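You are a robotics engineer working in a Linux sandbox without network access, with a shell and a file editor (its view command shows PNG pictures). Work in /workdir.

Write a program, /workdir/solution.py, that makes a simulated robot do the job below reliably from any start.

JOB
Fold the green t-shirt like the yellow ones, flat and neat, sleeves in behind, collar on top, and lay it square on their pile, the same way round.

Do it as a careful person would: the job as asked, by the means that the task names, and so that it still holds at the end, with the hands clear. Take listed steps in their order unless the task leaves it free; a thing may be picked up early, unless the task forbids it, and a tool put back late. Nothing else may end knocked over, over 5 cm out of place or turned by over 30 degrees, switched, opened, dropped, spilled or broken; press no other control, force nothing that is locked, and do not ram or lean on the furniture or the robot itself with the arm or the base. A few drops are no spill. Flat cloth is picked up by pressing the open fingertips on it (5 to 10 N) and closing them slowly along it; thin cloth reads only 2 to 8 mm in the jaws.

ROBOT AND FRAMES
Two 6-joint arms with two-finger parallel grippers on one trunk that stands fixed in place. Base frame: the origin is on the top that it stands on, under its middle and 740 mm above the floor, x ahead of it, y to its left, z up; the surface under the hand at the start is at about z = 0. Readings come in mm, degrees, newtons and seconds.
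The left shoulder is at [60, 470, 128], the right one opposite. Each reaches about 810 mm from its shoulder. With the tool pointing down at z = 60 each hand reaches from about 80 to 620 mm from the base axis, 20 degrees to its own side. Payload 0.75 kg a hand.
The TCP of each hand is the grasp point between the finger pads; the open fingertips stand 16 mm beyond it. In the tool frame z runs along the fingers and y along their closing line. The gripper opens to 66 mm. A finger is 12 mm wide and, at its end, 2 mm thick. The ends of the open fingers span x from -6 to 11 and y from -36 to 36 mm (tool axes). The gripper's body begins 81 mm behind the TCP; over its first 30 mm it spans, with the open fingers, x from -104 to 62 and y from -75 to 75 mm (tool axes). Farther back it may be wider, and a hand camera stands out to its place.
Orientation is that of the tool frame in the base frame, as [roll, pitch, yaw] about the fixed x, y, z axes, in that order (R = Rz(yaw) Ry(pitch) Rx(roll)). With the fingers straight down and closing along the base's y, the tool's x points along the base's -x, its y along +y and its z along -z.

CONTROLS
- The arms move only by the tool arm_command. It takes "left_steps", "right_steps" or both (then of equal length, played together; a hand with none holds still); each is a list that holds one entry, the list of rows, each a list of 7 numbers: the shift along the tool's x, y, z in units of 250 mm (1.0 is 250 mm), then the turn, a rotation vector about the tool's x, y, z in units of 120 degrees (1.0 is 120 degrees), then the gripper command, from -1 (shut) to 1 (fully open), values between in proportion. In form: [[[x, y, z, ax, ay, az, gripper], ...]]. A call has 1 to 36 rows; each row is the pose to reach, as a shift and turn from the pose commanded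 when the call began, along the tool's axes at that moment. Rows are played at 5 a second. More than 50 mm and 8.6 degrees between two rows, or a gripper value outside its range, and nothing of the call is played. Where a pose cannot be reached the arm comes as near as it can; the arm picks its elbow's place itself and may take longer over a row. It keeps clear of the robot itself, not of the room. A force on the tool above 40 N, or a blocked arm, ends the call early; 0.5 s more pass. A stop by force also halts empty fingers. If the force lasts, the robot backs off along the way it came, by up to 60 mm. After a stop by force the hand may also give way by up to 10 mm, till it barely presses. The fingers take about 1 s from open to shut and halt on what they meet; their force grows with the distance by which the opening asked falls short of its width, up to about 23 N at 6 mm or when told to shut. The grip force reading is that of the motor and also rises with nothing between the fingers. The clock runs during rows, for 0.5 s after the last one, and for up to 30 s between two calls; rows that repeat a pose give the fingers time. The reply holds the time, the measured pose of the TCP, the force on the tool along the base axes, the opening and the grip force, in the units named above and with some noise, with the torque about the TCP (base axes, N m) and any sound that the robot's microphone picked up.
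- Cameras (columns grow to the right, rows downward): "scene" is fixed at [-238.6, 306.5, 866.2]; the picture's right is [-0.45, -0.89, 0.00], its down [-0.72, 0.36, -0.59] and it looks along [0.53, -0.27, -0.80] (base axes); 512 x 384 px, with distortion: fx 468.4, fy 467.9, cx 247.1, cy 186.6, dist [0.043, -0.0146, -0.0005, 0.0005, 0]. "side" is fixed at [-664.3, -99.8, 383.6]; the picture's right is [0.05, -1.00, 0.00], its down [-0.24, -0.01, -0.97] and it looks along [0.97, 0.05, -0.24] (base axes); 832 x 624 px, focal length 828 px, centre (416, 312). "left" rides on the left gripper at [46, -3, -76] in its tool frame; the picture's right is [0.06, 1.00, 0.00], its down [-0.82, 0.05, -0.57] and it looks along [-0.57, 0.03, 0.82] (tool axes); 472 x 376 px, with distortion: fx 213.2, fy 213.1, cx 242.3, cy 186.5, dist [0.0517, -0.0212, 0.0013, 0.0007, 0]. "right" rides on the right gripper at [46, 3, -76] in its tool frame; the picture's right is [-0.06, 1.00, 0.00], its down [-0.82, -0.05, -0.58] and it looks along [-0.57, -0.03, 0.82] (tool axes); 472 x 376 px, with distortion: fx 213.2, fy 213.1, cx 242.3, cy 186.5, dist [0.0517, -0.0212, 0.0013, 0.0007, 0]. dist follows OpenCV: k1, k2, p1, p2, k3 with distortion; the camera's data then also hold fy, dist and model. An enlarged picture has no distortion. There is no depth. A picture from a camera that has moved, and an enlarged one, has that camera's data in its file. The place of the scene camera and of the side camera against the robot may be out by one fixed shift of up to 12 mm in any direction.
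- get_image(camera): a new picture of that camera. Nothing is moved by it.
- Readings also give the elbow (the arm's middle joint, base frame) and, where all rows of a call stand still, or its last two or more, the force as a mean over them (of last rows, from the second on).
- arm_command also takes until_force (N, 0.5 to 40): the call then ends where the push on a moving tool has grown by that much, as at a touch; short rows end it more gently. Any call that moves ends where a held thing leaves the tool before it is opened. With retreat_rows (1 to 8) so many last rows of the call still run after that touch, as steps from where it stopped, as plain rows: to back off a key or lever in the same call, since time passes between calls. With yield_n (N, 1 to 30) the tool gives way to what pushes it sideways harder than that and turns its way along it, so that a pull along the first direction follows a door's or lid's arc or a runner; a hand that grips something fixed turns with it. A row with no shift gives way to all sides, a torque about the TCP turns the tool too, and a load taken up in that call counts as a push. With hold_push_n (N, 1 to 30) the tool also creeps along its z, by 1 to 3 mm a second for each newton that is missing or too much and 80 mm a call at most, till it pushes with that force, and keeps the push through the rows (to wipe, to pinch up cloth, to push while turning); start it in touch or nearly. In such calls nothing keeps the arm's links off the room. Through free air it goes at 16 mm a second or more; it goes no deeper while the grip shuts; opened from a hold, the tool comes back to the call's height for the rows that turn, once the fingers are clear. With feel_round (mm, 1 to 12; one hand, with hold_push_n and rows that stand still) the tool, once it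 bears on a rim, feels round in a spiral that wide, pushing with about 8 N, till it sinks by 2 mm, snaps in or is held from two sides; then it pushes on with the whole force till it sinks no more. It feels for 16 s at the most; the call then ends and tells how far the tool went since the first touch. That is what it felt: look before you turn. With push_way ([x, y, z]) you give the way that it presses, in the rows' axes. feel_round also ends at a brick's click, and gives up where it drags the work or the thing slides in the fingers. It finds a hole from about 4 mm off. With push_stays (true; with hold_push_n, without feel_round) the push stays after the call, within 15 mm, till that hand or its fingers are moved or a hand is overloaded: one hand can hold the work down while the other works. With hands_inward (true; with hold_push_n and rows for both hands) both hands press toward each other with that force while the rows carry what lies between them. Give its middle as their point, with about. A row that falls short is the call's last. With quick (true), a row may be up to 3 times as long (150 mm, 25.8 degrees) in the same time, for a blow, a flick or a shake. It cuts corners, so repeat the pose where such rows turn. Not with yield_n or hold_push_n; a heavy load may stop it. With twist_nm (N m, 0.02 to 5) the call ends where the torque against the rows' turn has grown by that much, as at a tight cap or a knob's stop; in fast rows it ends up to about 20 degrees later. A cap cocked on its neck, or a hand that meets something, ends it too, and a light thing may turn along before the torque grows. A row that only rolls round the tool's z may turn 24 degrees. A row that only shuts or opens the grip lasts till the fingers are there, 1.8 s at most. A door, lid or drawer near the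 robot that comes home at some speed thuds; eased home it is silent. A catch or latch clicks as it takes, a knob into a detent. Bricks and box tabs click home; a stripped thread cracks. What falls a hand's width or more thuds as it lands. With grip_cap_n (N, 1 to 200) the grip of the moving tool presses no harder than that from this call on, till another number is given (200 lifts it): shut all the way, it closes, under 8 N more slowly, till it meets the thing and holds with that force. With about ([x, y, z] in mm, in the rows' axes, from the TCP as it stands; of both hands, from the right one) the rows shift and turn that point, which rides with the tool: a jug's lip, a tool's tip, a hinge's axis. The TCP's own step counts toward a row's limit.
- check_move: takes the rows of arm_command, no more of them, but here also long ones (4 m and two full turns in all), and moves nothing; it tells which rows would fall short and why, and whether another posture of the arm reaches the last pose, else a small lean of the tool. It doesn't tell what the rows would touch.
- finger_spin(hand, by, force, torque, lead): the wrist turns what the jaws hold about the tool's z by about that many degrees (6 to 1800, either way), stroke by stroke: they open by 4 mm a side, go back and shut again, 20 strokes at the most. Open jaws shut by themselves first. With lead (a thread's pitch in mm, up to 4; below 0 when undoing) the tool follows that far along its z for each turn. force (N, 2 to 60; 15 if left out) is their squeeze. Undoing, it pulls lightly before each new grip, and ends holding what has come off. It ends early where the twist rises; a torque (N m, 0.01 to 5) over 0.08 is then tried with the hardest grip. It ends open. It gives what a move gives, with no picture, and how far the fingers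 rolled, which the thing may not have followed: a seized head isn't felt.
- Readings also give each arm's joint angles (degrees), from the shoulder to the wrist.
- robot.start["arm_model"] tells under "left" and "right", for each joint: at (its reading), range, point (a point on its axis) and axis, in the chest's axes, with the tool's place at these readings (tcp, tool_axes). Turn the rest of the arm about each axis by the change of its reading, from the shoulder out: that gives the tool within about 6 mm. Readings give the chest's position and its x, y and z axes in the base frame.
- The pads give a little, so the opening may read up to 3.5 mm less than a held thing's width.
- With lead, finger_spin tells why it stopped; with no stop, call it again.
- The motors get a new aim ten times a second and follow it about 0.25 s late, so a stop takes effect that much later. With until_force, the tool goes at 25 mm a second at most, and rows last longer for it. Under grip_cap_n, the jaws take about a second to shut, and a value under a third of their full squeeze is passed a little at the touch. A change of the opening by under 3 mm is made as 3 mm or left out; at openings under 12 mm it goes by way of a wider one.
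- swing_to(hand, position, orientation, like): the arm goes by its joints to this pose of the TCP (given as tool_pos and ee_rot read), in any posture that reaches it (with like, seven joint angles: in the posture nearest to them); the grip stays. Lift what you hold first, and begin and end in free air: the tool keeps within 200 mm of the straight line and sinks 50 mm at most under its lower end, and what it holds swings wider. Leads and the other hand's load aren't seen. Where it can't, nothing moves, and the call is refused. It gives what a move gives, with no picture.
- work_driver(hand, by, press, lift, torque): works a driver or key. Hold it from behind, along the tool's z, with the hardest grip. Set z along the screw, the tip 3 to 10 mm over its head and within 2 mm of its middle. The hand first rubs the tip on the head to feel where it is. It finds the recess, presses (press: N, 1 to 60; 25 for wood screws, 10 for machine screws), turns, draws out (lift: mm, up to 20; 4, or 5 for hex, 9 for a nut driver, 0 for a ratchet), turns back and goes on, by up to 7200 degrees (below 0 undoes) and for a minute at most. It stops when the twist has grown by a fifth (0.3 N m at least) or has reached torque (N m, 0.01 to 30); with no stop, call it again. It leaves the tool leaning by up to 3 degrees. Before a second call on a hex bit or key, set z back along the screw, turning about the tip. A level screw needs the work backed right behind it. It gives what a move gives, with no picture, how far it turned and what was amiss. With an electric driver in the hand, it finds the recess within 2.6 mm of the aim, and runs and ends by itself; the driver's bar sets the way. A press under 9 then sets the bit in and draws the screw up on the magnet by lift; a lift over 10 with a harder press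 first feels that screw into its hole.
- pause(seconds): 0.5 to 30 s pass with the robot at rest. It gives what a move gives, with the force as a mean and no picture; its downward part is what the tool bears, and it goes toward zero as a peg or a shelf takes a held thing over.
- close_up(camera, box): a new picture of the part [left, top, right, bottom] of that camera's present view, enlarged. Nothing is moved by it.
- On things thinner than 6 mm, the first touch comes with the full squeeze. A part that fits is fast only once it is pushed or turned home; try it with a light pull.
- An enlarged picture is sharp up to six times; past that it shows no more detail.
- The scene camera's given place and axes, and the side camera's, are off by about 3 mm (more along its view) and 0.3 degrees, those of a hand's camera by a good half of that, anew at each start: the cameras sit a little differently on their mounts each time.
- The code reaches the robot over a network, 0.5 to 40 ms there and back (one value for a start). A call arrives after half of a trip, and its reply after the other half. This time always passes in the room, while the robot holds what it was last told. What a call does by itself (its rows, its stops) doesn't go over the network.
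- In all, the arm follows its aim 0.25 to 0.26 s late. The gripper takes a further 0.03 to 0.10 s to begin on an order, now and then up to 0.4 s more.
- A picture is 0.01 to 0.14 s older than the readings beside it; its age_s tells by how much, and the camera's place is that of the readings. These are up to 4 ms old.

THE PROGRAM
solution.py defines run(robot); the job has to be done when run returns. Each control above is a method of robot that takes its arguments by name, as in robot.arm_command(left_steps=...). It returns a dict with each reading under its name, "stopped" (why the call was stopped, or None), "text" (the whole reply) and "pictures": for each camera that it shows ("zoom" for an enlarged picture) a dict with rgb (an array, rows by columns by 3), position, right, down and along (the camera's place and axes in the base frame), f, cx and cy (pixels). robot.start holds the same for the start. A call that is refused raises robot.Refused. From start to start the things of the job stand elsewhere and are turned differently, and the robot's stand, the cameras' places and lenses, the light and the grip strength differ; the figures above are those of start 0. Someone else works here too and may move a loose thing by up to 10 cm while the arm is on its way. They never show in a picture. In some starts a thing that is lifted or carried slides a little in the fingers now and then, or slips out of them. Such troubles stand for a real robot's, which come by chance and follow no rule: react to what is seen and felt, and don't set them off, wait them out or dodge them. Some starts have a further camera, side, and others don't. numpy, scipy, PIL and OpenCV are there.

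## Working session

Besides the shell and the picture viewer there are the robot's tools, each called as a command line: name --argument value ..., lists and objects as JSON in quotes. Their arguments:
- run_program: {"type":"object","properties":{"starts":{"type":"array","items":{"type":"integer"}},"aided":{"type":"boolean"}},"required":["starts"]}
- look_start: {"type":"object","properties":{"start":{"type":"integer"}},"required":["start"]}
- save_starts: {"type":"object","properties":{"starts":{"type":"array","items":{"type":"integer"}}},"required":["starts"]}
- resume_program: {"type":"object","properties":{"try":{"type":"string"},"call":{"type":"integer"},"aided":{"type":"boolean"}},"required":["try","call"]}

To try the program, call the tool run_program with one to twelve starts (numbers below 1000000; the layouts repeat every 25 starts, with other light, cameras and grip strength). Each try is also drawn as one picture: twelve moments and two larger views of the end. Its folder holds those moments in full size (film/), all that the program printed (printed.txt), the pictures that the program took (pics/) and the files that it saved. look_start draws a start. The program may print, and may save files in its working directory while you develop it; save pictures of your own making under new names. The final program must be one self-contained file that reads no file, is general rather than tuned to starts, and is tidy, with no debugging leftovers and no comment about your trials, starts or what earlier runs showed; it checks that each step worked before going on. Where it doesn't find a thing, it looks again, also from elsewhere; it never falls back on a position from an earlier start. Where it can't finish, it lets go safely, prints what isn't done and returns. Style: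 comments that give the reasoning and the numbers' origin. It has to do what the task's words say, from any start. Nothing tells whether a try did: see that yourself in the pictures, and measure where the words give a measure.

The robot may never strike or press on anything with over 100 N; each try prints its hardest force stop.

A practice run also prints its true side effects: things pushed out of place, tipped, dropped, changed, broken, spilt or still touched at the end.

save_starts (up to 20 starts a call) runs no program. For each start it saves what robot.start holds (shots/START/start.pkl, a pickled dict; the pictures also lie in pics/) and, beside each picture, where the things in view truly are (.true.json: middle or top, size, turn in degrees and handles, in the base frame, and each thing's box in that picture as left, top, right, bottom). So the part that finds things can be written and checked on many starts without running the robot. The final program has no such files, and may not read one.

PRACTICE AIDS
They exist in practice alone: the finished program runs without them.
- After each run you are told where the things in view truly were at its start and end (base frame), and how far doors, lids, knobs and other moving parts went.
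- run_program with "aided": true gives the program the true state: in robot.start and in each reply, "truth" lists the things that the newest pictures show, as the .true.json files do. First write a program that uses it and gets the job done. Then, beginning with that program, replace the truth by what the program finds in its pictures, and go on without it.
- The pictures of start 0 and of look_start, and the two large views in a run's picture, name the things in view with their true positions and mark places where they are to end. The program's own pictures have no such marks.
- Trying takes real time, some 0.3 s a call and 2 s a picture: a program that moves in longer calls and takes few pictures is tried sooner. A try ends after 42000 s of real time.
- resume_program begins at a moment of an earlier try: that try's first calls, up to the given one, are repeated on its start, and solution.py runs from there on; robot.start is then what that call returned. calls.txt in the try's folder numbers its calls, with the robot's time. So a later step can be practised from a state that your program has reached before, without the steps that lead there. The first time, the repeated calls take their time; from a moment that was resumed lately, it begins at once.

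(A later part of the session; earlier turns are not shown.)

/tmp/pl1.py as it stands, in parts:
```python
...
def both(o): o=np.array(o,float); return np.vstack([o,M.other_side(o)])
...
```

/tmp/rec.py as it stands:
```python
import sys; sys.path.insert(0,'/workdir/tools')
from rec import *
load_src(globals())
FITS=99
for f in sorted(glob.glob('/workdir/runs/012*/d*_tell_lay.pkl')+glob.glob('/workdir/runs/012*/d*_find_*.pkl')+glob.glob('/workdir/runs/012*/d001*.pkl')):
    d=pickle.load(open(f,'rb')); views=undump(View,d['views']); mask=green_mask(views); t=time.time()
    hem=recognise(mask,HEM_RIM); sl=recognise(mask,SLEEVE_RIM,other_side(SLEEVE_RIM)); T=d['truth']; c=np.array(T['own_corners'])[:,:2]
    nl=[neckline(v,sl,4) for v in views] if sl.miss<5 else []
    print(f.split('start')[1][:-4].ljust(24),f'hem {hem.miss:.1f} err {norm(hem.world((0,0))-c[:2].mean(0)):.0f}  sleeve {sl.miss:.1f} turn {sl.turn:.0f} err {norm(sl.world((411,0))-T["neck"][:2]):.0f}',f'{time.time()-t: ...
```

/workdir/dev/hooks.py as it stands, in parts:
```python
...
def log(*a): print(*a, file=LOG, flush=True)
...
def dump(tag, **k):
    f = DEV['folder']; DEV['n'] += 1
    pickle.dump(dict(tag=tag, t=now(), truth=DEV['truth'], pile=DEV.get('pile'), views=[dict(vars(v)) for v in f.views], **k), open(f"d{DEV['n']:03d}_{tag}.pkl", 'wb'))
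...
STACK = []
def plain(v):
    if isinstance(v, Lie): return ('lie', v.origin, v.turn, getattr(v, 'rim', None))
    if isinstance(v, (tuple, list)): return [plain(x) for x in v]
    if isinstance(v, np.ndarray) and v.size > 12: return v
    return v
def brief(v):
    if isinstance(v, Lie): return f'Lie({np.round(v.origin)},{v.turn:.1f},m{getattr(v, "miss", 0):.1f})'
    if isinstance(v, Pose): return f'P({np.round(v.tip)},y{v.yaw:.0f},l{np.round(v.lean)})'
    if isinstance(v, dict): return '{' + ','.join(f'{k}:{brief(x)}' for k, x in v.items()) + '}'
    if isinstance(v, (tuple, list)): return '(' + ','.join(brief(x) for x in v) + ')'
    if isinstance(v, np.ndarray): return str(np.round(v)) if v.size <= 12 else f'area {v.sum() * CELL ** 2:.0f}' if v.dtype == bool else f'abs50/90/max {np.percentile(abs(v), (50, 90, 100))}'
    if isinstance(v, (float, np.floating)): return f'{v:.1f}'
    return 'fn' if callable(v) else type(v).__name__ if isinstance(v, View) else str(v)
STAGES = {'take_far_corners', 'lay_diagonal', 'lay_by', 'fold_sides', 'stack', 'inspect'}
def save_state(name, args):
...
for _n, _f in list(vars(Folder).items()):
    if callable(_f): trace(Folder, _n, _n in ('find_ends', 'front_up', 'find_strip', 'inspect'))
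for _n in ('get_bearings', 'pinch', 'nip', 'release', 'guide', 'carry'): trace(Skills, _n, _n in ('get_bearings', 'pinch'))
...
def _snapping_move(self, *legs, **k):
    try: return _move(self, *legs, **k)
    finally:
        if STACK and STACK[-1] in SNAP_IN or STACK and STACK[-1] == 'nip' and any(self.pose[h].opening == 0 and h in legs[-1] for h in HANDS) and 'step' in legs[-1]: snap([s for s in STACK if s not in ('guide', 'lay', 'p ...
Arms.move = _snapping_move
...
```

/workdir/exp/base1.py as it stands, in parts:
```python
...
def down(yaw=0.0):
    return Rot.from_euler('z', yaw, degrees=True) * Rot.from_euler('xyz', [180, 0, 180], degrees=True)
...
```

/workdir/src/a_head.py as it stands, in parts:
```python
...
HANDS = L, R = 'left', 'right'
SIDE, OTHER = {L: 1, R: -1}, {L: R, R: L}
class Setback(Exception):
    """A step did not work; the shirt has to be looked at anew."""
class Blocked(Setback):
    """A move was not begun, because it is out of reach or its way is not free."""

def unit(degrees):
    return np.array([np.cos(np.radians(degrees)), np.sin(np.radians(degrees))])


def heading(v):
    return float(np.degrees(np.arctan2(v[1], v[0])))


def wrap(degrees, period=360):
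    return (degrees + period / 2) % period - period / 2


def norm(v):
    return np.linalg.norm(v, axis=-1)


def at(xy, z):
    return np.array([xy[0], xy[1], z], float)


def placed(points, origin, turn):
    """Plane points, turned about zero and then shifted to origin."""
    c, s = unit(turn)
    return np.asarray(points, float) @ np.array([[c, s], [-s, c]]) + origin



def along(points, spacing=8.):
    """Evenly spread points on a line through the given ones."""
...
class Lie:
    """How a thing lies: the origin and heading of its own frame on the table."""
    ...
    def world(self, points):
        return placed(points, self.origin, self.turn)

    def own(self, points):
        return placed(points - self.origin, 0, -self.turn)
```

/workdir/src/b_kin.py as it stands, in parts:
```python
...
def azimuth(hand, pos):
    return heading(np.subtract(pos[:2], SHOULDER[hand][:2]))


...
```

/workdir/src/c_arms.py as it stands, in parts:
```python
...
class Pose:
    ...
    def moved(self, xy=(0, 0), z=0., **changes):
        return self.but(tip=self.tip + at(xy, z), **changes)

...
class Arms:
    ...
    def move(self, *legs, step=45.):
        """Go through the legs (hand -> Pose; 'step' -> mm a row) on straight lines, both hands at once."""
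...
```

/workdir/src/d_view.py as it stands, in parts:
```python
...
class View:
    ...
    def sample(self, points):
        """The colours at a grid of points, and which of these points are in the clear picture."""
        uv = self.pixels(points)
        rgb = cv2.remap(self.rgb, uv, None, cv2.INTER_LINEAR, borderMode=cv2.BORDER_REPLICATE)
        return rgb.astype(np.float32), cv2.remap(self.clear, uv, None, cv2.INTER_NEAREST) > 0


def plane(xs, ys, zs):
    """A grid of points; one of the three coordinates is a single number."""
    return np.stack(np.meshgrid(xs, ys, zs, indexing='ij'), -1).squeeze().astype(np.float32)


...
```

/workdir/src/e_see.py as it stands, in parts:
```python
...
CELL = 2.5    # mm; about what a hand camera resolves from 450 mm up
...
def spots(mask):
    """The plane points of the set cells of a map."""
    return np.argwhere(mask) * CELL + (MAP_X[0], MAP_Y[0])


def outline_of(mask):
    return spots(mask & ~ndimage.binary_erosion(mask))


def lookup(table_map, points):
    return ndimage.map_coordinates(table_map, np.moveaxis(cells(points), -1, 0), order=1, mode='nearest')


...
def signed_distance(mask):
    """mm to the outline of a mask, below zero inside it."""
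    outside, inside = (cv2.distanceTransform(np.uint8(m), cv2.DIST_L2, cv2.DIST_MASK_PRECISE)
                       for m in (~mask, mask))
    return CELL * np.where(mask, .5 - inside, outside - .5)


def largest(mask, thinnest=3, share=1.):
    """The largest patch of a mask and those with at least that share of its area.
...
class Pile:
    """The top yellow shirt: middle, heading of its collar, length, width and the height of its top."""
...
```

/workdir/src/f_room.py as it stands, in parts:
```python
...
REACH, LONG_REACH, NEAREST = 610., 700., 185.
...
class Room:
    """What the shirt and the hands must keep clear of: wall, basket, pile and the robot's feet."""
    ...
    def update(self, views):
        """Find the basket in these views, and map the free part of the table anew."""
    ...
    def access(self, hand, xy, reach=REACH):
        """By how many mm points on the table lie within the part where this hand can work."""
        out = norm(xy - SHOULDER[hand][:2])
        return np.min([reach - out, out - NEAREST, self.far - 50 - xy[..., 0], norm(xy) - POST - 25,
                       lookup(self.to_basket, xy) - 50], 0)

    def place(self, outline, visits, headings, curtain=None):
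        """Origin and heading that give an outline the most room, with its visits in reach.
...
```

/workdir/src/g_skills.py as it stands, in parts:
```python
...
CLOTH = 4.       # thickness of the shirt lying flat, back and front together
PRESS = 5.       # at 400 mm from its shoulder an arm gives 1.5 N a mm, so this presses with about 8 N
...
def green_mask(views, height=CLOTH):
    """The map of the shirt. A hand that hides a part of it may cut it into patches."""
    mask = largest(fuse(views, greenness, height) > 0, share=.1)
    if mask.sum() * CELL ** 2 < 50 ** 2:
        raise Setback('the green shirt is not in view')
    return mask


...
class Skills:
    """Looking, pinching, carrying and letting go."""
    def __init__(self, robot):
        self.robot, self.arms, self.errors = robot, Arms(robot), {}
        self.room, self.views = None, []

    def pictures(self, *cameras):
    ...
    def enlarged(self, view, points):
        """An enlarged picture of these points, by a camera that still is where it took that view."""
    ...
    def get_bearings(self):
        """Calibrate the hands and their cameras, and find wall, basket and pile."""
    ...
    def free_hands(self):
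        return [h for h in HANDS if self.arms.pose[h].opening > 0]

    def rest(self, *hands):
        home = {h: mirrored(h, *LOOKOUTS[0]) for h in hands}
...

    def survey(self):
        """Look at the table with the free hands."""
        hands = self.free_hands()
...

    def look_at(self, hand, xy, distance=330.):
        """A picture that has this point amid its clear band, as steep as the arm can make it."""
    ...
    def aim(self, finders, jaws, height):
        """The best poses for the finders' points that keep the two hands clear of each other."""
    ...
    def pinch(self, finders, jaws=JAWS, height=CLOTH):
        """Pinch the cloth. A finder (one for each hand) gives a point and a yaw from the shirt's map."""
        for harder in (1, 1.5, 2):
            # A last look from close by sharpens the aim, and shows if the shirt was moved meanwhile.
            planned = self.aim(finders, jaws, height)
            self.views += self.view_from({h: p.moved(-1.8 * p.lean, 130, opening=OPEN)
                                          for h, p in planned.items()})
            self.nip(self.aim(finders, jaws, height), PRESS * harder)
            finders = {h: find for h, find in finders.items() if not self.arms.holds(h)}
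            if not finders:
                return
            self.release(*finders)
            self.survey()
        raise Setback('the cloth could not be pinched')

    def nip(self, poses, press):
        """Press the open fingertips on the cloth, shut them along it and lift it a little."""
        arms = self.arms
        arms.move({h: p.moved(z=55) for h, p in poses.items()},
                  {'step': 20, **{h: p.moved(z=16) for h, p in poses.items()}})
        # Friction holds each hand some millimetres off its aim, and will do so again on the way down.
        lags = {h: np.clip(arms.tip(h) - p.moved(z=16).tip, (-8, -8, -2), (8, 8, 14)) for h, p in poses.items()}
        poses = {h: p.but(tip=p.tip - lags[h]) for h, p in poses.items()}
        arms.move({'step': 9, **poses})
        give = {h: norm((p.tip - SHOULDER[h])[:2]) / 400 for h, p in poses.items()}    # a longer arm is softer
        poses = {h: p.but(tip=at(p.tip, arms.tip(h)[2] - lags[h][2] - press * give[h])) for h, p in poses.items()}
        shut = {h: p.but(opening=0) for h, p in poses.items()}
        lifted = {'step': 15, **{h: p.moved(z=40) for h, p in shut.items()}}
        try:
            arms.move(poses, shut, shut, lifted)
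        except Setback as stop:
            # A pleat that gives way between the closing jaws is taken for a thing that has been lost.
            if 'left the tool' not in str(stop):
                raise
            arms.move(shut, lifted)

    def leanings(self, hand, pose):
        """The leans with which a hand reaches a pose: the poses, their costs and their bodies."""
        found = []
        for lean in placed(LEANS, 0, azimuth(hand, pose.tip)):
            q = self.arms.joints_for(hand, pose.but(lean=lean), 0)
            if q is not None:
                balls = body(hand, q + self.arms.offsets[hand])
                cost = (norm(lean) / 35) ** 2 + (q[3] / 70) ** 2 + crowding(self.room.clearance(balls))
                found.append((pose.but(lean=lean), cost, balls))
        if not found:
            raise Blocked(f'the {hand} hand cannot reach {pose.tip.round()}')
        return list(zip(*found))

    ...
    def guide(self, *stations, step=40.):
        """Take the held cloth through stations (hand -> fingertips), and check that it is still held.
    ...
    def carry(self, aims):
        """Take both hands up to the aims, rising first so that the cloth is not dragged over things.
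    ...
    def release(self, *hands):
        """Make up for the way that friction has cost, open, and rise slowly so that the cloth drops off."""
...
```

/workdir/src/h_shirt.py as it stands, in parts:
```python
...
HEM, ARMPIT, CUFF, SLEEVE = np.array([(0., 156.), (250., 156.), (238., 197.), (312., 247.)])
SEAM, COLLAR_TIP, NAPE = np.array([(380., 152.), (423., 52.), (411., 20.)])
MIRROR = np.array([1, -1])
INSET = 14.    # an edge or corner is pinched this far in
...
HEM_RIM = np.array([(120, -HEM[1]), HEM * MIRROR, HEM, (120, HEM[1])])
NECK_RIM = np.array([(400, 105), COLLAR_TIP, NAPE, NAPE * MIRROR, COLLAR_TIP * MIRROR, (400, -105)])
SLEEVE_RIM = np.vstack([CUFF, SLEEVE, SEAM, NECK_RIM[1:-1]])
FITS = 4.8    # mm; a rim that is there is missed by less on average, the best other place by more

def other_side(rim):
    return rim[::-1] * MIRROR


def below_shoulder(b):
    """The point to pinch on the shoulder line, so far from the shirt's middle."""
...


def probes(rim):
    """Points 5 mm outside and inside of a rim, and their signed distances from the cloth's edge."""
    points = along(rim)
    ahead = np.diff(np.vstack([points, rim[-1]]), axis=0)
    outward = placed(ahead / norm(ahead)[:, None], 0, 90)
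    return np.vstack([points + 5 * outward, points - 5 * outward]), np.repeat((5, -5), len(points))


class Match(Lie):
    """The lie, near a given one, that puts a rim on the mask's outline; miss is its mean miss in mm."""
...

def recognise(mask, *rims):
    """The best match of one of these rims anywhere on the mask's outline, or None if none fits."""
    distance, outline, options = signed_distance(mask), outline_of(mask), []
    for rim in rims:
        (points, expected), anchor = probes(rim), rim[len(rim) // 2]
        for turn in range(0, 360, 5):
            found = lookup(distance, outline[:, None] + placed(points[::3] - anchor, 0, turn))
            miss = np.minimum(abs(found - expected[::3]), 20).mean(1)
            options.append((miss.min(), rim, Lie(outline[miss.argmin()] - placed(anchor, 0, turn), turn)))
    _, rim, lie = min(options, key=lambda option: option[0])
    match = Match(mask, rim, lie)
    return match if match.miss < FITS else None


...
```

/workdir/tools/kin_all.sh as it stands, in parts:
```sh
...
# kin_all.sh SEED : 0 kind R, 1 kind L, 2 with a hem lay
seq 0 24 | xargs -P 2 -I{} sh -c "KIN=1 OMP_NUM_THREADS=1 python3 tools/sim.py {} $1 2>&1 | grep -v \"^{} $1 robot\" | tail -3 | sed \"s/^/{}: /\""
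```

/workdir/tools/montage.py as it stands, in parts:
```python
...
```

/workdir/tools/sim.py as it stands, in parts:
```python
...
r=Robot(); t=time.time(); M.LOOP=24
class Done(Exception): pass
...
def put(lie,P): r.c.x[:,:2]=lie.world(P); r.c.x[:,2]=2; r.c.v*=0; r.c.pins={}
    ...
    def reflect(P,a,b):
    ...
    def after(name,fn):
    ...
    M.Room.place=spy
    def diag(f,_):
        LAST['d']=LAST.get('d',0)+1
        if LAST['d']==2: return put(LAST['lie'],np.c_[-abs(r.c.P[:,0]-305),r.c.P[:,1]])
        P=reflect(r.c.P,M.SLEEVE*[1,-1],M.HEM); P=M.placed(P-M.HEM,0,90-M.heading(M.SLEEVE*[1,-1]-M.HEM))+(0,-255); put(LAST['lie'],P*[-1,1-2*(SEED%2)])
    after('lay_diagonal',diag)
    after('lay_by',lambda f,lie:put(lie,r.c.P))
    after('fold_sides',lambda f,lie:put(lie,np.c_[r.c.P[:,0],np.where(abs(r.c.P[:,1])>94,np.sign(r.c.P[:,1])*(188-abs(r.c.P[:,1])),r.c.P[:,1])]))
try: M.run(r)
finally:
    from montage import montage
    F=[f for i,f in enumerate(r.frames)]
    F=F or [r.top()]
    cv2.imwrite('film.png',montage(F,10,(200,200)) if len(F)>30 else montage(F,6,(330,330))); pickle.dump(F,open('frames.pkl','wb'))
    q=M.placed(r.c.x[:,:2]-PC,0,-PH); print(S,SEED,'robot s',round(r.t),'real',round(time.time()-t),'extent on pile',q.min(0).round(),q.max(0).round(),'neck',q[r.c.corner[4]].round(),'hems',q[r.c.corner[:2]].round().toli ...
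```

```bash
cd /workdir && python3 - <<'EOF'
import re
p='src/h_shirt.py'; s=open(p).read()
i=s.index('def recognise(mask')
s=s[:i]+'''def recognise(mask, rims, facing):
    """The best match of one of these rims with the collar roughly toward facing, or None if none fits."""
    distance, outline, options = signed_distance(mask), outline_of(mask), []
    for rim in rims:
        (points, expected), anchor = probes(rim), rim[len(rim) // 2]
        for turn in range(facing - 55, facing + 56, 5):
            found = lookup(distance, outline[:, None] + placed(points[::3] - anchor, 0, turn))
            miss = np.minimum(abs(found - expected[::3]), 20).mean(1)
            options.append((miss.min(), rim, Lie(outline[miss.argmin()] - placed(anchor, 0, turn), turn)))
    options.sort(key=lambda option: option[0])
    match = min((Match(mask, rim, lie) for _, rim, lie in options[:4]), key=lambda match: match.miss)
    return match if match.miss < FITS else None


def corner_toward(direction, near, radius, inset=INSET):
    """A finder for the cloth's outermost corner toward a heading, within radius of a point."""
    def find(mask):
        points, outline = spots(mask), outline_of(mask)
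        close = outline[norm(outline - near) < radius]
        demand(len(close) > 7, 'a corner of the shirt is not where it should be')
        reach = close @ unit(direction)
        tip = close[(reach > reach.max() - CELL) & (norm(close - close[reach.argmax()]) < 12)].mean(0)
        outward = heading(tip - points[norm(points - tip) < 30].mean(0))
        return tip - inset * unit(outward), outward
    return find


def edges(mask, lie, stations):
    """The least and the greatest b of the cloth at each of these values of a."""
    across = np.arange(-300., 300)
    on = lookup(np.float32(mask), lie.world(plane(stations, across, 0)[..., :2])) > .5
    return across[on.argmax(1)], across[::-1][on[:, ::-1].argmax(1)]


class Strip(Lie):
    """The shirt with its sides folded in, from its lower end (a = 0) to the collar's tips (a = length).

    stray is how far anything sticks out beyond its sides or its lower end.
    """

    def __init__(self, mask, turn):
        points = spots(mask)
        super().__init__(points.mean(0), turn + wrap(cv2.minAreaRect(np.float32(points))[2] - turn, 90))
        a = self.own(points)[:, 0]
        stations = np.linspace(a.min() + 20, a.max() - 40, 20)    # short of the rounded corners
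        right, left = edges(mask, self, stations)
        slope, offset = np.polyfit(stations, (right + left) / 2, 1)
        self.origin, self.turn = self.world((0, offset)), self.turn + np.degrees(np.arctan(slope))
        lower, upper = edges(mask, Lie(self.origin, self.turn - 90), np.arange(-65., 66, 5))
        self.origin = self.world((np.median(lower), 0))
        self.length, self.width = upper.max() - np.median(lower), np.median(left - right)
        a, b = self.own(points).T
        self.stray = max(abs(b).max() - self.width / 2, -a.min())

    def finder(self, a, side, inset, yaw):
        """A finder for a point by the left (side 1) or the right edge. The strip follows what it sees."""
        def find(mask):
            now = Strip(mask, self.turn)
            if abs(now.length - self.length) < 20:
                self.origin, self.turn = now.origin, now.turn
            edge = np.median(edges(mask, self, a + np.arange(-30, 11, 10))[side > 0])
            return self.world((a, edge - side * inset)), self.turn + yaw
        return find


def neckline(view, lie, height):
    """How plainly the front's neckline shows in an enlarged view, and how far left of lie's axis it is.

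    Its seam is a thin dark U, 45 to 70 mm deep; the back has only a shallow band. U-shaped arcs of
    all such sizes are tried, and the darkest is compared with an average one.
    """
    grid = plane(np.arange(320., 440, .5), np.arange(-100., 100, .5), height)
    grid[..., :2] = lie.world(grid[..., :2])
    rgb, seen = view.sample(grid)
    light = cv2.GaussianBlur(np.log(rgb[..., 1] + 10), (0, 0), 1.2)
    dark = cv2.morphologyEx(light, cv2.MORPH_BLACKHAT, cv2.getStructuringElement(cv2.MORPH_ELLIPSE, (15, 15)))
    dark = cv2.dilate(dark * seen, np.ones((5, 5), np.uint8))
    across = np.sin(np.linspace(-1.1, 1.1, 25))
    low, middle, half, power = (values.reshape(-1, 1) for values in np.meshgrid(
        np.arange(350, 382, 2), np.arange(-36, 37, 2), np.arange(38, 56, 3), (2, 2.6, 3.4)))
    a, b = low + 55 * abs(across) ** power, middle + half * across
    darkness = np.median(dark[np.int32(2 * (a - 320)), np.int32(2 * (b + 100))], axis=1)
    return darkness.max() - np.median(darkness), middle[darkness.argmax(), 0]
'''
open(p,'w').write(s)

p='src/a_head.py'; s=open(p).read()
s=s.replace('''def unit(degrees):''','''def demand(condition, complaint):
    if not condition:
        raise Setback(complaint)


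def unit(degrees):''').replace("+ origin\n\n\n\ndef along","+ origin\n\n\ndef along")
open(p,'w').write(s)

p='src/g_skills.py'; s=open(p).read()
s=s.replace("self.nip(self.aim(finders, jaws, height), PRESS * harder)","self.nip(self.aim(finders, jaws, height), PRESS * harder, max(16, height + 8))")
s=s.replace("def nip(self, poses, press):","def nip(self, poses, press, hover):")
s=s.replace("{'step': 20, **{h: p.moved(z=16) for h, p in poses.items()}})","{'step': 20, **{h: p.moved(z=hover) for h, p in poses.items()}})")
s=s.replace("lags = {h: np.clip(arms.tip(h) - p.moved(z=16).tip, (-8, -8, -2), (8, 8, 14)) for h, p in poses.items()}","lags = {h: np.clip(arms.tip(h) - arms.pose[h].tip, (-8, -8, -2), (8, 8, 14)) for h in poses}")
a=s.index("        try:\n            arms.move(poses, shut, shut, lifted)"); b=s.index("    def leanings")
s=s[:a]+'''        for legs in ([poses, shut, shut, lifted], [shut, lifted], [lifted]):
            try:
                return arms.move(*legs)
            except Setback as stop:
                # A pleat that gives way between the closing jaws is taken for a thing that has been lost.
                if 'left the tool' not in str(stop):
                    raise

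'''+s[b:]
open(p,'w').write(s)
EOF
cat > src/i_job.py <<'EOF'


# ------------------------------------------------------------------- the job
# This cloth is limp: whatever lies outside the line between the two hands flops over, and a fold
# that hangs free swings open. So each hold lays open what the next one needs (one corner, two far
# corners, the sleeves, the hem), and once the sides are in, no long loose end leaves the table.
HIGH = 545.        # the shirt hangs free from any of its points
STRETCH = 12.      # friction keeps two hands about this much closer than they are told to be
DIAGONAL = norm(SLEEVE - HEM * MIRROR) - 2 * INSET + STRETCH
ROUND = 6.         # length that the round of a fold takes up
WAD = 10.          # cloth between the fingertips and the crest of the fold that they hold
STRIP, PACKET = 10., 20.    # heights of the edges, with the sides in and once folded in half
TUCK = 95.         # a flap of the strip that is short enough to hang without swinging open
GAP = 22.          # the hem ends this far short of the collar's tips, just under the shoulders
TURNING = 170.
TAUT = 20.
CLOSING, EDGE_IN, WIDE = 90., 22., 40.
BELOW = 45.


class Folder(Skills):
    """The steps of the job. Each ends in a state that it has checked, or raises Setback."""

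    def take_corner(self, avoid):
        """Pinch the corner that sticks out farthest, but none of those to avoid; gives the hand that has it."""
        # Seen from aside, a bulge of a heap seems to stick out beyond it: look from above.
        middle = spots(largest(green_mask(self.views))).mean(0)
        self.views += self.look_at(L if middle[1] > 0 else R, middle)
        mask = largest(green_mask(self.views))
        outline, middle = outline_of(mask), spots(mask).mean(0)
        within = {h: self.room.access(h, outline) > -15 for h in HANDS}
        out = norm(outline - middle) * (within[L] | within[R])
        for point in avoid:
            out[norm(outline - point) < 150] *= .1
        while out.any():
            hand, corner = L if within[L][out.argmax()] else R, outline[out.argmax()]
            with contextlib.suppress(Blocked):
                self.rest(OTHER[hand])
                self.pinch({hand: corner_toward(heading(corner - middle), corner, 35)})
                return hand
            out[norm(outline - corner) < 50] = 0
        raise Setback('the shirt is out of reach')

    def hoist(self, hand, xy):
        """Let the shirt hang from one hand above this point."""
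        tip = self.arms.pose[hand].tip
        self.guide({hand: at(tip, 130)}, {hand: np.maximum(tip, (170, -np.inf, 330))}, {hand: at(xy, HIGH)}, step=48)

    def swap_hands(self, neck):
        """Give a sleeve to the other hand by way of the table: laid out anew, the shirt shows its other face."""
        self.pinch({R: corner_toward(neck.turn - 75, neck.world(SLEEVE * MIRROR), 110)})
        lie = self.room.place(np.array([(-260, -120), (20, -60), (20, 60), (-260, 120)]),
                              [(h, (0, 0), REACH - 40) for h in HANDS] + [(R, (-150, 0), 590)], range(45, 136, 15))
        self.hoist(R, lie.world((-150, 0)))
        self.guide({R: at(lie.world((-150, 0)), 150)}, {R: at(lie.origin, 15)}, step=35)
        self.release(R)
        self.survey()
        self.pinch({L: corner_toward(lie.turn, lie.origin, 60)})
        return L

    def trail(self, hand):
        """Let the shirt hang from one hand, then draw its lowest end out on the table."""
        lie = self.room.place(np.array([(-40, -70), (220, -70), (220, 70), (-40, 70)]),
                              [(hand, (0, 0), 590), (OTHER[hand], (0, 0), REACH), (hand, (330, 0), REACH)],
                              SIDE[hand] * np.arange(90, 151, 15))
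        self.hoist(hand, lie.world((-20, 0)))
        self.guide({hand: at(lie.world((330, 0)), 260)}, step=35)
        return lie

    def take_far_corners(self, hand):
        """From a hold with one hand to two far-apart corners in both.

        Wherever a shirt is held, a corner hangs lowest; from a corner, it is an opposite one.
        """
        for _ in range(3):
            lie = self.trail(hand)
            self.survey()
            # To the scene camera, the part that still hangs would seem to lie beyond the lowest end.
            self.views = [view for view in self.views if view.camera in HANDS]
            self.pinch({OTHER[hand]: corner_toward(lie.turn + 180, lie.origin, 260)})
            # A dragged cloth that rises to a hand is longer than its span by 0.7 of that rise.
            held = self.arms.pose[hand].tip
            if norm((held - self.arms.pose[OTHER[hand]].tip)[:2]) + .7 * held[2] > DIAGONAL - 60:
                return
            self.guide({hand: at(held, 60)})
            self.release(hand)
            self.rest(hand)
            hand = OTHER[hand]
        raise Setback('no two corners of the shirt were found')

    def lay(self, span, start, end, depth, outline, visits, headings):
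        """Let the shirt hang that deep between the hands, and lay it down as they go from start to end.

        These count along the frame of outline (its left half) and visits; see Room.place.
        """
        starts, ends = ({h: np.array([a, SIDE[h] * span / 2]) for h in HANDS} for a in (start, end))
        visits = visits + [(h, ends[h], LONG_REACH) for h in HANDS]
        lie = self.room.place(np.vstack([outline, other_side(np.array(outline))]), visits, headings, starts)
        self.carry({h: at(lie.world(starts[h]), depth + 45) for h in HANDS})
        self.guide({h: at(lie.world(ends[h]), 15) for h in HANDS}, step=35)
        self.release(*HANDS)
        return lie

    def lay_doubled(self):
        """Laid down by two far corners, the shirt lies doubled, with its shoulders or its hem open."""
        visits = [(h, (-250, -15 * SIDE[h]), REACH) for h in HANDS] + [(L, (-150, 230), REACH), (L, (-290, 142), REACH)]
        self.lay(DIAGONAL, -405, 0, 340, [(10, 250), (-230, 170), (-330, 130)], visits, range(-30, 31, 5))

    def lay_by_sleeves(self, neck):
        """From the sleeves' tips the body hangs smooth, so the hem comes to lie open."""
        self.pinch({h: corner_toward(neck.turn - 75 * SIDE[h], neck.world(SLEEVE * (1, -SIDE[h])), 110) for h in HANDS})
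        self.lay_doubled()

    def lay_flat(self, point, drag):
        """Lay the shirt down with the collar away; the hands hold this point of it and its mirror image."""
        span = np.clip(norm(self.arms.pose[L].tip - self.arms.pose[R].tip), 2 * point[1] - 10, 2 * point[1] + 15)
        depth = max(point[0], COLLAR_TIP[0] - point[0]) + 7
        visits = [(R, (385, -98), REACH), (L, (INSET, -93), REACH), (L, SHOULDER_HOLD, REACH + 60)]
        visits += [(h, HEM_HOLD * (1, SIDE[h]), REACH + 50) for h in HANDS]
        # The free part of the table runs aslant, from beside the post to beyond the pile.
        return self.lay(span + TAUT, point[0] + np.sign(drag) * depth + drag, point[0], depth,
                        [(435, 60), (385, 170), (250, 190), (-20, 160)], visits, range(-50, -4, 5))

    def lay_by_hem(self, hem):
        self.pinch({h: corner_toward(hem.turn + 135 * SIDE[h], hem.world(HEM * (1, SIDE[h])), 50, 1.4 * INSET)
                    for h in HANDS})
        return self.lay_flat(HEM_HOLD, 30)

    def lay_by_shoulders(self, neck):
        self.pinch({h: neck.finder(SHOULDER_HOLD * (1, SIDE[h])) for h in HANDS})
        return self.lay_flat(SHOULDER_HOLD, -65)

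    def find_ends(self, laid):
        """The matches of the hem and of the shoulders, or None for an end that does not lie open."""
        self.survey()
        mask = green_mask(self.views)
        hem = recognise(mask, [HEM_RIM], laid.turn if laid else 0)
        if not laid:
            return hem, recognise(mask, [SLEEVE_RIM, other_side(SLEEVE_RIM)], 180)
        neck = Match(mask, NECK_RIM, laid)
        return hem, neck if neck.miss < FITS else None

    def find_collar(self, lie, height):
        """How far left of lie's axis the neckline is, or None if it does not show even from close by."""
        patch = np.array([at(lie.world((a, b)), height) for a in (320, 435) for b in (-85, 85)])
        hand = max(HANDS, key=lambda h: self.room.access(h, patch.mean(0)[None, :2])[0])
        views = list({view.camera: view for view in self.views if view.camera in HANDS}.values())
        for closer in (False, True):
            if closer:
                views = self.look_at(hand, patch.mean(0), 300)
            seen = [neckline(zoom, lie, height) for view in views for zoom in self.enlarged(view, patch)]
            plainness, offset = max(seen, default=(0, None))
            if plainness > PLAIN:
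                return offset
        return None

    def spread(self):
        """Lay the shirt down by one end after the other, till it lies flat on its back."""
        done, laid, holds = [], None, []
        for _ in range(12):
            hem, neck = self.find_ends(laid)
            flat = laid and hem and neck and norm(hem.world(NAPE) - neck.world(NAPE)) < 45
            if flat and self.find_collar(neck, CLOTH) is not None:
                return hem, neck
            if laid and neck and not flat and 'shoulders' not in done and not (hem and hem.miss < neck.miss):
                done, laid = done + ['shoulders'], self.lay_by_shoulders(neck)
            elif hem and not flat and done.count('hem') < 2:
                done, laid = done + ['hem'], self.lay_by_hem(hem)
            elif neck and not laid and not done:
                done = ['sleeves']
                self.lay_by_sleeves(neck)
            else:
                self.take_far_corners(self.swap_hands(neck) if flat else self.take_corner(holds))
                self.lay_doubled()
                # The same two corners would give the same result: every other time, begin elsewhere.
                self.starts += 1
                holds = [] if self.starts % 2 else [self.arms.pose[h].tip[:2] for h in HANDS]
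                done, laid = [], None
        raise Setback('the shirt would not lie flat on its back')

    def find_strip(self, turn, height):
        self.survey()
        return Strip(green_mask(self.views, height), turn)

    def fold_sides(self, hem, neck):
        """Fold both sides in behind, in one move.

        Lifted by the line of its right fold, the shirt hangs with that side behind it. The left side
        is laid down first; then the hands turn back and lay the middle on top of it.
        """
        half = (self.room.pile.width + ROUND) / 2
        held = {R: below_shoulder(half + ROUND / 2), L: np.array([INSET, half])}
        self.pinch({R: neck.finder(held[R] * MIRROR), L: hem.finder(held[L] * MIRROR)})
        ends = {R: held[R][0] + STRETCH / 2, L: held[L][0] - STRETCH / 2}
        path = [(half - 227, 375), (half + 108, TURNING), (.75 * half, TURNING - 5), (-.15 * half, 55), (WAD - half, 14)]
        visits = [(h, (ends[h], path[n][0]), LONG_REACH + 30) for h in HANDS for n in (1, -1)]
        visits += [(h, (a, SIDE[h] * 75), reach) for h in HANDS
                   for a, reach in ((393, REACH), (TUCK, REACH), (2 * TUCK - 240, LONG_REACH))]
        near = min(2 * TUCK - 220, -10)
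        lie = self.room.place(np.array([(near, 130), (near, -100), (200, -100), (SLEEVE[0], -150), (430, -100), (430, 130)]),
                              visits, range(-80, -9, 5), {h: np.array([ends[h], path[0][0]]) for h in HANDS})
        # The hem is folded a little narrower, for it has to vanish under the shoulders.
        stations = [{h: at(lie.world((ends[h], b)), z - 8 * (h == L and 100 < z < 200)) for h in HANDS} for b, z in path]
        self.carry(stations[0])
        self.guide(stations[1], step=32)
        self.guide(*stations[2:], step=28)
        self.release(*HANDS)
        strip = self.find_strip(lie.turn, STRIP)
        demand(abs(strip.width - 2 * half) < 20 and strip.stray < 18, 'the sides did not fold in straight')
        offset = self.find_collar(Lie(strip.world((strip.length - COLLAR_TIP[0], 0)), strip.turn), STRIP)
        demand(offset is not None and abs(offset) < 20, 'the collar is not in the middle')
        return strip

    def take_edges(self, strip, a, height, inset=18., closing=90., jaws=36.):
        """Pinch both edges of the strip at a; gives a function for the hands' stations along a lie."""
        self.pinch({h: strip.finder(a, SIDE[h], inset, closing) for h in HANDS}, jaws, height)
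        across = {h: strip.own(self.arms.tip(h)[:2])[1] + SIDE[h] * STRETCH / 3 for h in HANDS}
        return lambda lie, a, z: {h: at(lie.world((a, across[h])), z) for h in HANDS}

    def tuck_hem(self, strip):
        """Turn the end of the hem under: lift the strip a little way above it, and lay it back down."""
        over = self.take_edges(strip, TUCK, STRIP)
        self.guide(over(strip, 2 * TUCK + 5, TUCK + 5), step=25)
        self.guide(over(strip, 2 * TUCK - 55, TUCK - 35), over(strip, TUCK - 5, 18), step=22)
        self.release(*HANDS)
        tucked = self.find_strip(strip.turn, STRIP + 5)
        demand(abs(strip.length - tucked.length - TUCK) < 35, 'the hem did not turn under')
        return tucked

    def fold_in_half(self, strip):
        """Fold the lower half in behind; the hem stays on the table throughout.

        With the hem turned under, the strip is peeled up by its shoulders and rolled out past the hem,
        back upward. Then the hands turn, and lay the upper half on it.
        """
        tucked = self.tuck_hem(strip)
        hem = strip.length - tucked.length - ROUND
        over = self.take_edges(tucked, tucked.length - 30, STRIP)
        held = 45    # below the collar's tips, once the jaws have gathered their pleat
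        fold = hem + GAP - (strip.length + GAP - ROUND) / 2
        self.guide(over(tucked, 15, tucked.length - held - 15), over(tucked, hem + held + 150 - strip.length, 150), step=28)
        self.guide(over(tucked, fold + 30, 158), over(tucked, hem + GAP - held - 22, 55),
                   over(tucked, hem + GAP - held, PACKET + 4), step=24)
        self.release(*HANDS)
        packet = self.find_strip(tucked.turn, PACKET)
        pile = self.room.pile
        demand(abs(packet.length - pile.length) < 22 and abs(packet.width - pile.width) < 22 and packet.stray < 15,
               'the halves do not lie on each other')
        return packet

    def look_at_pile(self):
        """Views of the pile from above, and from the scene camera."""
        pile = self.room.pile
        views = [view for end in (-1, 1)
                 for view in self.look_at(R, pile.middle + end * 50 * unit(azimuth(R, pile.middle)), 400)]
        self.rest(R)
        return views + self.pictures('scene')

    def stack(self, packet):
        """Lift the packet by its open end, so that it hangs as a closed loop, and lay it on the pile."""
        pile = self.room.pile = Pile(self.look_at_pile(), self.room.pile)    # it may have been moved
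        self.room.update([])
        over = self.take_edges(packet, packet.length - BELOW, PACKET, EDGE_IN, CLOSING, WIDE)
        hanging = packet.length - BELOW - 15 * (CLOSING > 0)
        # The fold is at a = 0 of this frame when the packet lies in the middle of the pile.
        goal = Lie(pile.middle + (4 - packet.length / 2) * unit(pile.heading), pile.heading)
        self.guide(over(packet, 20, hanging), over(packet, 10, pile.top + hanging + 30), step=28)
        self.carry(over(goal, 40, pile.top + hanging + 30))
        # The mast can keep the left arm from the pile's near end.
        for start in range(-20, 50, 10):
            with contextlib.suppress(Blocked):
                self.guide(over(goal, start, pile.top + hanging + 15), over(goal, hanging - 8, pile.top + 45),
                           over(goal, hanging - 4, pile.top + PACKET + 2), step=24)
                return self.release(*HANDS)
        raise Blocked('the pile is out of reach')

    def inspect(self):
        self.survey()
        self.views += self.look_at_pile()

    def let_go(self):
        """Put whatever is held down on the free table, and take the hands away."""
        arms = self.arms
        shut = [h for h in HANDS if arms.pose[h].opening == 0]
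        lifted = [h for h in shut if arms.holds(h) and arms.pose[h].tip[2] > 110]
        with contextlib.suppress(Setback):
            if len(lifted) == 2:
                self.guide({h: at(arms.pose[h].tip, 80) for h in HANDS})
                lifted = []
        with contextlib.suppress(Setback):
            self.release(*(h for h in shut if h not in lifted[:1]))
        with contextlib.suppress(Setback):
            self.rest(*self.free_hands())
        for hand in lifted[:1]:
            with contextlib.suppress(Setback):
                spot = self.room.place(np.array([(-150, -150), (150, -150), (150, 150), (-150, 150)]),
                                       [(h, (0, 0), 580) for h in HANDS], [0]).origin
                self.guide({hand: at(spot, 400)}, {hand: at(spot, 70)})
            with contextlib.suppress(Setback):
                self.release(hand)
                self.rest(hand)


def run(robot):
    folder = Folder(robot)
    folder.get_bearings()
    for attempt in range(ATTEMPTS):
        try:
            folder.stack(folder.fold_in_half(folder.fold_sides(*folder.spread())))
            folder.inspect()
            return
        except Setback as setback:
            print(f'Setback: {setback}')
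            folder.let_go()


ATTEMPTS = 3
EOF
python3 - <<'EOF'
p='/workdir/src/h_shirt.py'; s=open(p).read()
s=s.replace('''def probes(rim):''','''HEM_HOLD, SHOULDER_HOLD = HEM + (INSET, -INSET), below_shoulder(142)


def probes(rim):''')
s=s.replace('''

def other_side(rim):''','''PLAIN = .2    # see neckline(): the front's seam scores 0.3 and more, the back 0.17 at most


def other_side(rim):''')
s=s.replace("for turn in range(facing - 55, facing + 56, 5):","for turn in facing + np.arange(-55, 56, 5):")
open(p,'w').write(s)
p='/workdir/src/g_skills.py'; s=open(p).read()
s=s.replace("self.room, self.views = None, []","self.room, self.views, self.starts = None, [], 0")
open(p,'w').write(s)
EOF
sed -n 1,22p src/h_shirt.py; cat tools/rec.py tools/build.py
```

```text
# ----------------------------------------------------------------- the shirt
# Its own frame: a runs from the hem to the collar, b to the left of that. The left half of its
# outline was measured on the shirt lying flat.
HEM, ARMPIT, CUFF, SLEEVE = np.array([(0., 156.), (250., 156.), (238., 197.), (312., 247.)])
SEAM, COLLAR_TIP, NAPE = np.array([(380., 152.), (423., 52.), (411., 20.)])
MIRROR = np.array([1, -1])
INSET = 14.    # an edge or corner is pinched this far in
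# Stretches of the outline by which the shirt is recognised. Each has the cloth on its right.
HEM_RIM = np.array([(120, -HEM[1]), HEM * MIRROR, HEM, (120, HEM[1])])
NECK_RIM = np.array([(400, 105), COLLAR_TIP, NAPE, NAPE * MIRROR, COLLAR_TIP * MIRROR, (400, -105)])
SLEEVE_RIM = np.vstack([CUFF, SLEEVE, SEAM, NECK_RIM[1:-1]])
FITS = 4.8    # mm; a rim that is there is missed by less on average, the best other place by more
PLAIN = .2    # see neckline(): the front's seam scores 0.3 and more, the back 0.17 at most


def other_side(rim):
    return rim[::-1] * MIRROR


def below_shoulder(b):
import sys; sys.path.insert(0,'/workdir/tools')
from lib import *
def undump(View,ds):
    out=[]
    for d in ds:
        v=View.__new__(View); v.__dict__.update(d); out.append(v)
    return out
class FakeRobot:
    start={'pictures':{'scene':0,'left':0,'right':0,'side':0}}
class FakeArms:
    robot=FakeRobot()
"""build.py [dev file]: concatenates src/ (and a dev hook file) into solution.py"""
import sys,glob
s=''.join(open(f).read() for f in sorted(glob.glob('/workdir/src/[a-y]_*.py')))
for f in sys.argv[1:]: s+='\n\n'+open(f).read()
open('/workdir/solution.py','w').write(s)
```

```bash
cd /workdir && python3 - <<'EOF'
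p='dev/hooks.py'; s=open(p).read()
s=s.replace("STAGES = {'take_far_corners', 'lay_diagonal', 'lay_by', 'fold_sides', 'stack', 'inspect'}","STAGES = {'take_far_corners', 'lay_doubled', 'lay_by_hem', 'fold_sides', 'fold_in_half', 'stack', 'inspect'}")
s=s.replace("_n in ('find_ends', 'front_up', 'find_strip', 'inspect')","_n in ('find_ends', 'find_strip', 'inspect')")
s=s.replace("    if isinstance(v, Lie): return ('lie', v.origin, v.turn, getattr(v, 'rim', None))","    if isinstance(v, Lie): return ('lie', v.origin, v.turn, getattr(v, 'rim', None), {k: getattr(v, k) for k in ('length', 'width', 'stray', 'miss') if hasattr(v, k)})")
s=s.replace("def brief(v):\n","def brief(v):\n    if isinstance(v, Strip): return f'Strip({np.round(v.origin)},{v.turn:.1f},L{v.length:.0f} W{v.width:.0f} stray{v.stray:.0f})'\n")
s=s.replace("if s not in ('guide', 'lay', 'pinch')","if s not in ('guide', 'lay', 'pinch', 'lay_flat', 'hoist', 'take_edges')")
open(p,'w').write(s)
p='tools/sim.py'; s=open(p).read()
a=s.index("    def diag(f,_):"); b=s.index("try: M.run(r)")
s=s[:a]+'''    def diag(f,_):
        LAST['d']=LAST.get('d',0)+1
        if LAST['d']>=2: return put(LAST['lie'],np.c_[-abs(r.c.P[:,0]-305),r.c.P[:,1]]@np.eye(2))
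        P=reflect(r.c.P,M.SLEEVE*[1,-1],M.HEM); P=M.placed(P-M.HEM,0,90-M.heading(M.SLEEVE*[1,-1]-M.HEM))+(0,-255); put(LAST['lie'],P*[-1,1-2*(SEED%2)])
    after('lay_doubled',diag)
    after('lay_flat',lambda f,lie:put(lie,r.c.P))
    after('swap_hands',lambda f,h:0)
    old_strip=M.Folder.find_strip; B=np.where(abs(r.c.P[:,1])>94,np.sign(r.c.P[:,1])*(188-abs(r.c.P[:,1])),r.c.P[:,1]); A=r.c.P[:,0]
    def find_strip(f,*a):
        T=M.TUCK; k=M.STACK[-1]
        put(LAST['lie'],np.c_[A if k=='fold_sides' else abs(A-T)+T-15 if k=='tuck_hem' else abs(A-203)+2*T-15-203,B]); return old_strip(f,*a)
    M.Folder.find_strip=find_strip
    N=[int(os.environ.get('BACK',0))]
    def collar(f,*a):
        N[0]-=1; return None if N[0]>=0 else 0.
    M.Folder.find_collar=collar
    old_rel=M.Skills.release
    def rel(f,*h):
        old_rel(f,*h)
        if M.STACK and M.STACK[-1]=='swap_hands':
            qq=M.placed(r.c.P-M.SLEEVE,0,-M.heading(M.HEM*[1,-1]-M.SLEEVE)); put(LAST['lie'],np.c_[10-qq[:,0]*.45,qq[:,1]*.3])
    M.Skills.release=rel
'''+s[b:]
open(p,'w').write(s)
EOF
cat > dev/var5.py <<'EOF'
# ---- variants
CAP = 7800
STARTS = [505, 506, 507, 508, 509, 510, 511, 512, 513, 514, 518, 521]
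def variant():
    global CLOSING, EDGE_IN, WIDE, TUCK, TURNING, BELOW
    k = STARTS.index(START) if START in STARTS else int(os.environ.get('K', 0))
    TUCK = (95., 125.)[k % 2]; TURNING = (162., 170., 178.)[k % 3]
    CLOSING, EDGE_IN, WIDE = ((90., 22., 40.), (0., 12., 44.))[k // 2 % 2]
    log('VARIANT tuck', TUCK, 'turning', TURNING, 'stack', CLOSING, EDGE_IN, WIDE)
_demand = demand
def demand(condition, complaint):
    if not condition and STACK and STACK[-1] in ('fold_sides', 'tuck_hem', 'fold_in_half'): return log('WOULD FAIL', complaint)
    _demand(condition, complaint)
_neckline = neckline
def neckline(view, lie, height):
    out = _neckline(view, lie, height); t = DEV['truth']
    if t: c = lie.own(np.array(t['own_corners'])[:, :2]); log('NECKLINE', view.camera, f'{out[0]:.2f} {out[1]}', 'true up', c[3, 1] > c[2, 1], 'nape', lie.own(np.array(t['neck'][:2])))
    DEV['n'] += 1; pickle.dump((dict(vars(view)), lie.origin, lie.turn, height, t, list(STACK)), open(f"z{DEV['n']:03d}.pkl", 'wb'))
    return out
EOF
python3 tools/build.py dev/hooks.py dev/var5.py && time (K=0 KIN=1 python3 tools/sim.py 5 0 2>&1 | tail -5); grep -E "^ *(> |< |SETBACK|WOULD)" /tmp/sim/0_start5/log.txt | grep -vE "guide|release|nip|pinch|carry" | cut -c1-150
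```

```text
5 0 robot s 220 real 47 extent on pile [ 78. 193.] [330. 454.] neck [273. 240.] hems [[281.0, 251.0], [224.0, 220.0]]
> get_bearings () t=0 real=1
> spread () t=19 real=13
  > find_ends (None) t=19 real=13
  < find_ends (None,None)
  > take_corner (()) t=22 real=15
  < take_corner left
  > take_far_corners (left) t=33 real=17
    > trail (left) t=33 real=17
      > hoist (left,[329. -17.]) t=33 real=17
    < trail Lie([315.  -2.],135.0,m0.0)
  > lay_doubled () t=49 real=19
    > lay (493.7,-405,0,340,((10,250),(-230,170),(-330,130)),((left,(-250,-15),610.0),(right,(-250,15),610.0),(left,(-150,230),610.0),(left,(-290,142)
    < lay Lie([548. -55.],0.0,m0.0)
  > find_ends (None) t=58 real=21
  < find_ends (None,Lie([ 643. -185.],142.7,m0.9))
  > lay_by_sleeves (Lie([ 643. -185.],142.7,m0.9)) t=63 real=23
    > lay_doubled () t=72 real=24
      > lay (493.7,-405,0,340,((10,250),(-230,170),(-330,130)),((left,(-250,-15),610.0),(right,(-250,15),610.0),(left,(-150,230),610.0),(left,(-290,14
      < lay Lie([548. -55.],0.0,m0.0)
  > find_ends (None) t=81 real=26
  < find_ends (Lie([242. -55.],0.2,m1.3),None)
  > lay_by_hem (Lie([242. -55.],0.2,m1.3)) t=88 real=27
    > lay_flat ([ 14. 142.],30) t=95 real=29
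      > lay (300.6,460.0,14.0,416.0,((435,60),(385,170),(250,190),(-20,160)),((right,(385,-98),610.0),(left,(14.0,-93),610.0),(left,[369. 142.],670.0)
      < lay Lie([105.  88.],-10.0,m0.0)
    < lay_flat Lie([105.  88.],-10.0,m0.0)
  < lay_by_hem Lie([105.  88.],-10.0,m0.0)
  > find_ends (Lie([105.  88.],-10.0,m0.0)) t=105 real=30
  < find_ends (Lie([105.  88.],-10.2,m1.1),Lie([105.  86.],-9.9,m0.7))
< spread (Lie([105.  88.],-10.2,m1.1),Lie([105.  86.],-9.9,m0.7))
> fold_sides (Lie([105.  88.],-10.2,m1.1),Lie([105.  86.],-9.9,m0.7)) t=110 real=31
  > find_strip (-40,10.0) t=129 real=35
  < find_strip Strip([ 94. 194.],-40.7,L424 W183 stray8)
< fold_sides Strip([ 94. 194.],-40.7,L424 W183 stray8)
> fold_in_half (Strip([ 94. 194.],-40.7,L424 W183 stray8)) t=135 real=36
  > tuck_hem (Strip([ 94. 194.],-40.7,L424 W183 stray8)) t=135 real=36
    > take_edges (Strip([ 94. 194.],-40.7,L424 W183 stray8),95.0,10.0) t=135 real=36
    < take_edges fn
    > find_strip (-40.3,15.0) t=148 real=38
    < find_strip Strip([157. 139.],-40.4,L328 W189 stray5)
  < tuck_hem Strip([157. 139.],-40.4,L328 W189 stray5)
  > take_edges (Strip([157. 139.],-40.4,L328 W189 stray5),298.0,10.0) t=153 real=39
  < take_edges fn
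  > find_strip (-40.8,20.0) t=172 real=42
  < find_strip Strip([ 89. 217.],-45.7,L228 W178 stray14)
< fold_in_half Strip([ 89. 217.],-45.7,L228 W178 stray14)
> stack (Strip([ 89. 217.],-45.7,L228 W178 stray14)) t=179 real=43
  > look_at_pile () t=179 real=43
  < look_at_pile (View,View,View)
  > take_edges (Strip([ 89. 217.],-45.7,L228 W178 stray14),183.0,20.0,22.0,90.0,40.0) t=185 real=44
  < take_edges fn
> inspect () t=207 real=47
  > look_at_pile () t=213 real=47
  < look_at_pile (View,View,View)
real	0m49.101s
user	0m59.399s
sys	0m1.434s
```

```bash
cd /workdir && BOX="(-40,560,-250,420)" python3 tools/top.py view/t.jpg 3 /tmp/sim/0_start5/d*find_strip.pkl; (for s in 10 11 13 20 23 24; do echo $s; done | xargs -P2 -I{} sh -c 'K={} KIN=1 python3 tools/sim.py {} 0 2>&1 | tail -3')
```

```text
11 0 robot s 218 real 62 extent on pile [ 24. 198.] [265. 451.] neck [204. 236.] hems [[214.0, 245.0], [154.0, 221.0]]
10 0 robot s 217 real 62 extent on pile [-77. 196.] [179. 460.] neck [124. 248.] hems [[132.0, 259.0], [77.0, 226.0]]
20 0 robot s 221 real 64 extent on pile [ 38. 181.] [279. 434.] neck [219. 219.] hems [[228.0, 228.0], [169.0, 204.0]]
13 0 robot s 217 real 65 extent on pile [-23. 242.] [224. 499.] neck [165. 284.] hems [[174.0, 294.0], [116.0, 266.0]]
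23 0 robot s 215 real 62 extent on pile [-139.  222.] [115. 465.] neck [ 92. 318.] hems [[92.0, 331.0], [67.0, 272.0]]
24 0 robot s 217 real 64 extent on pile [-10. 208.] [220. 456.] neck [158. 241.] hems [[168.0, 249.0], [107.0, 231.0]]
```

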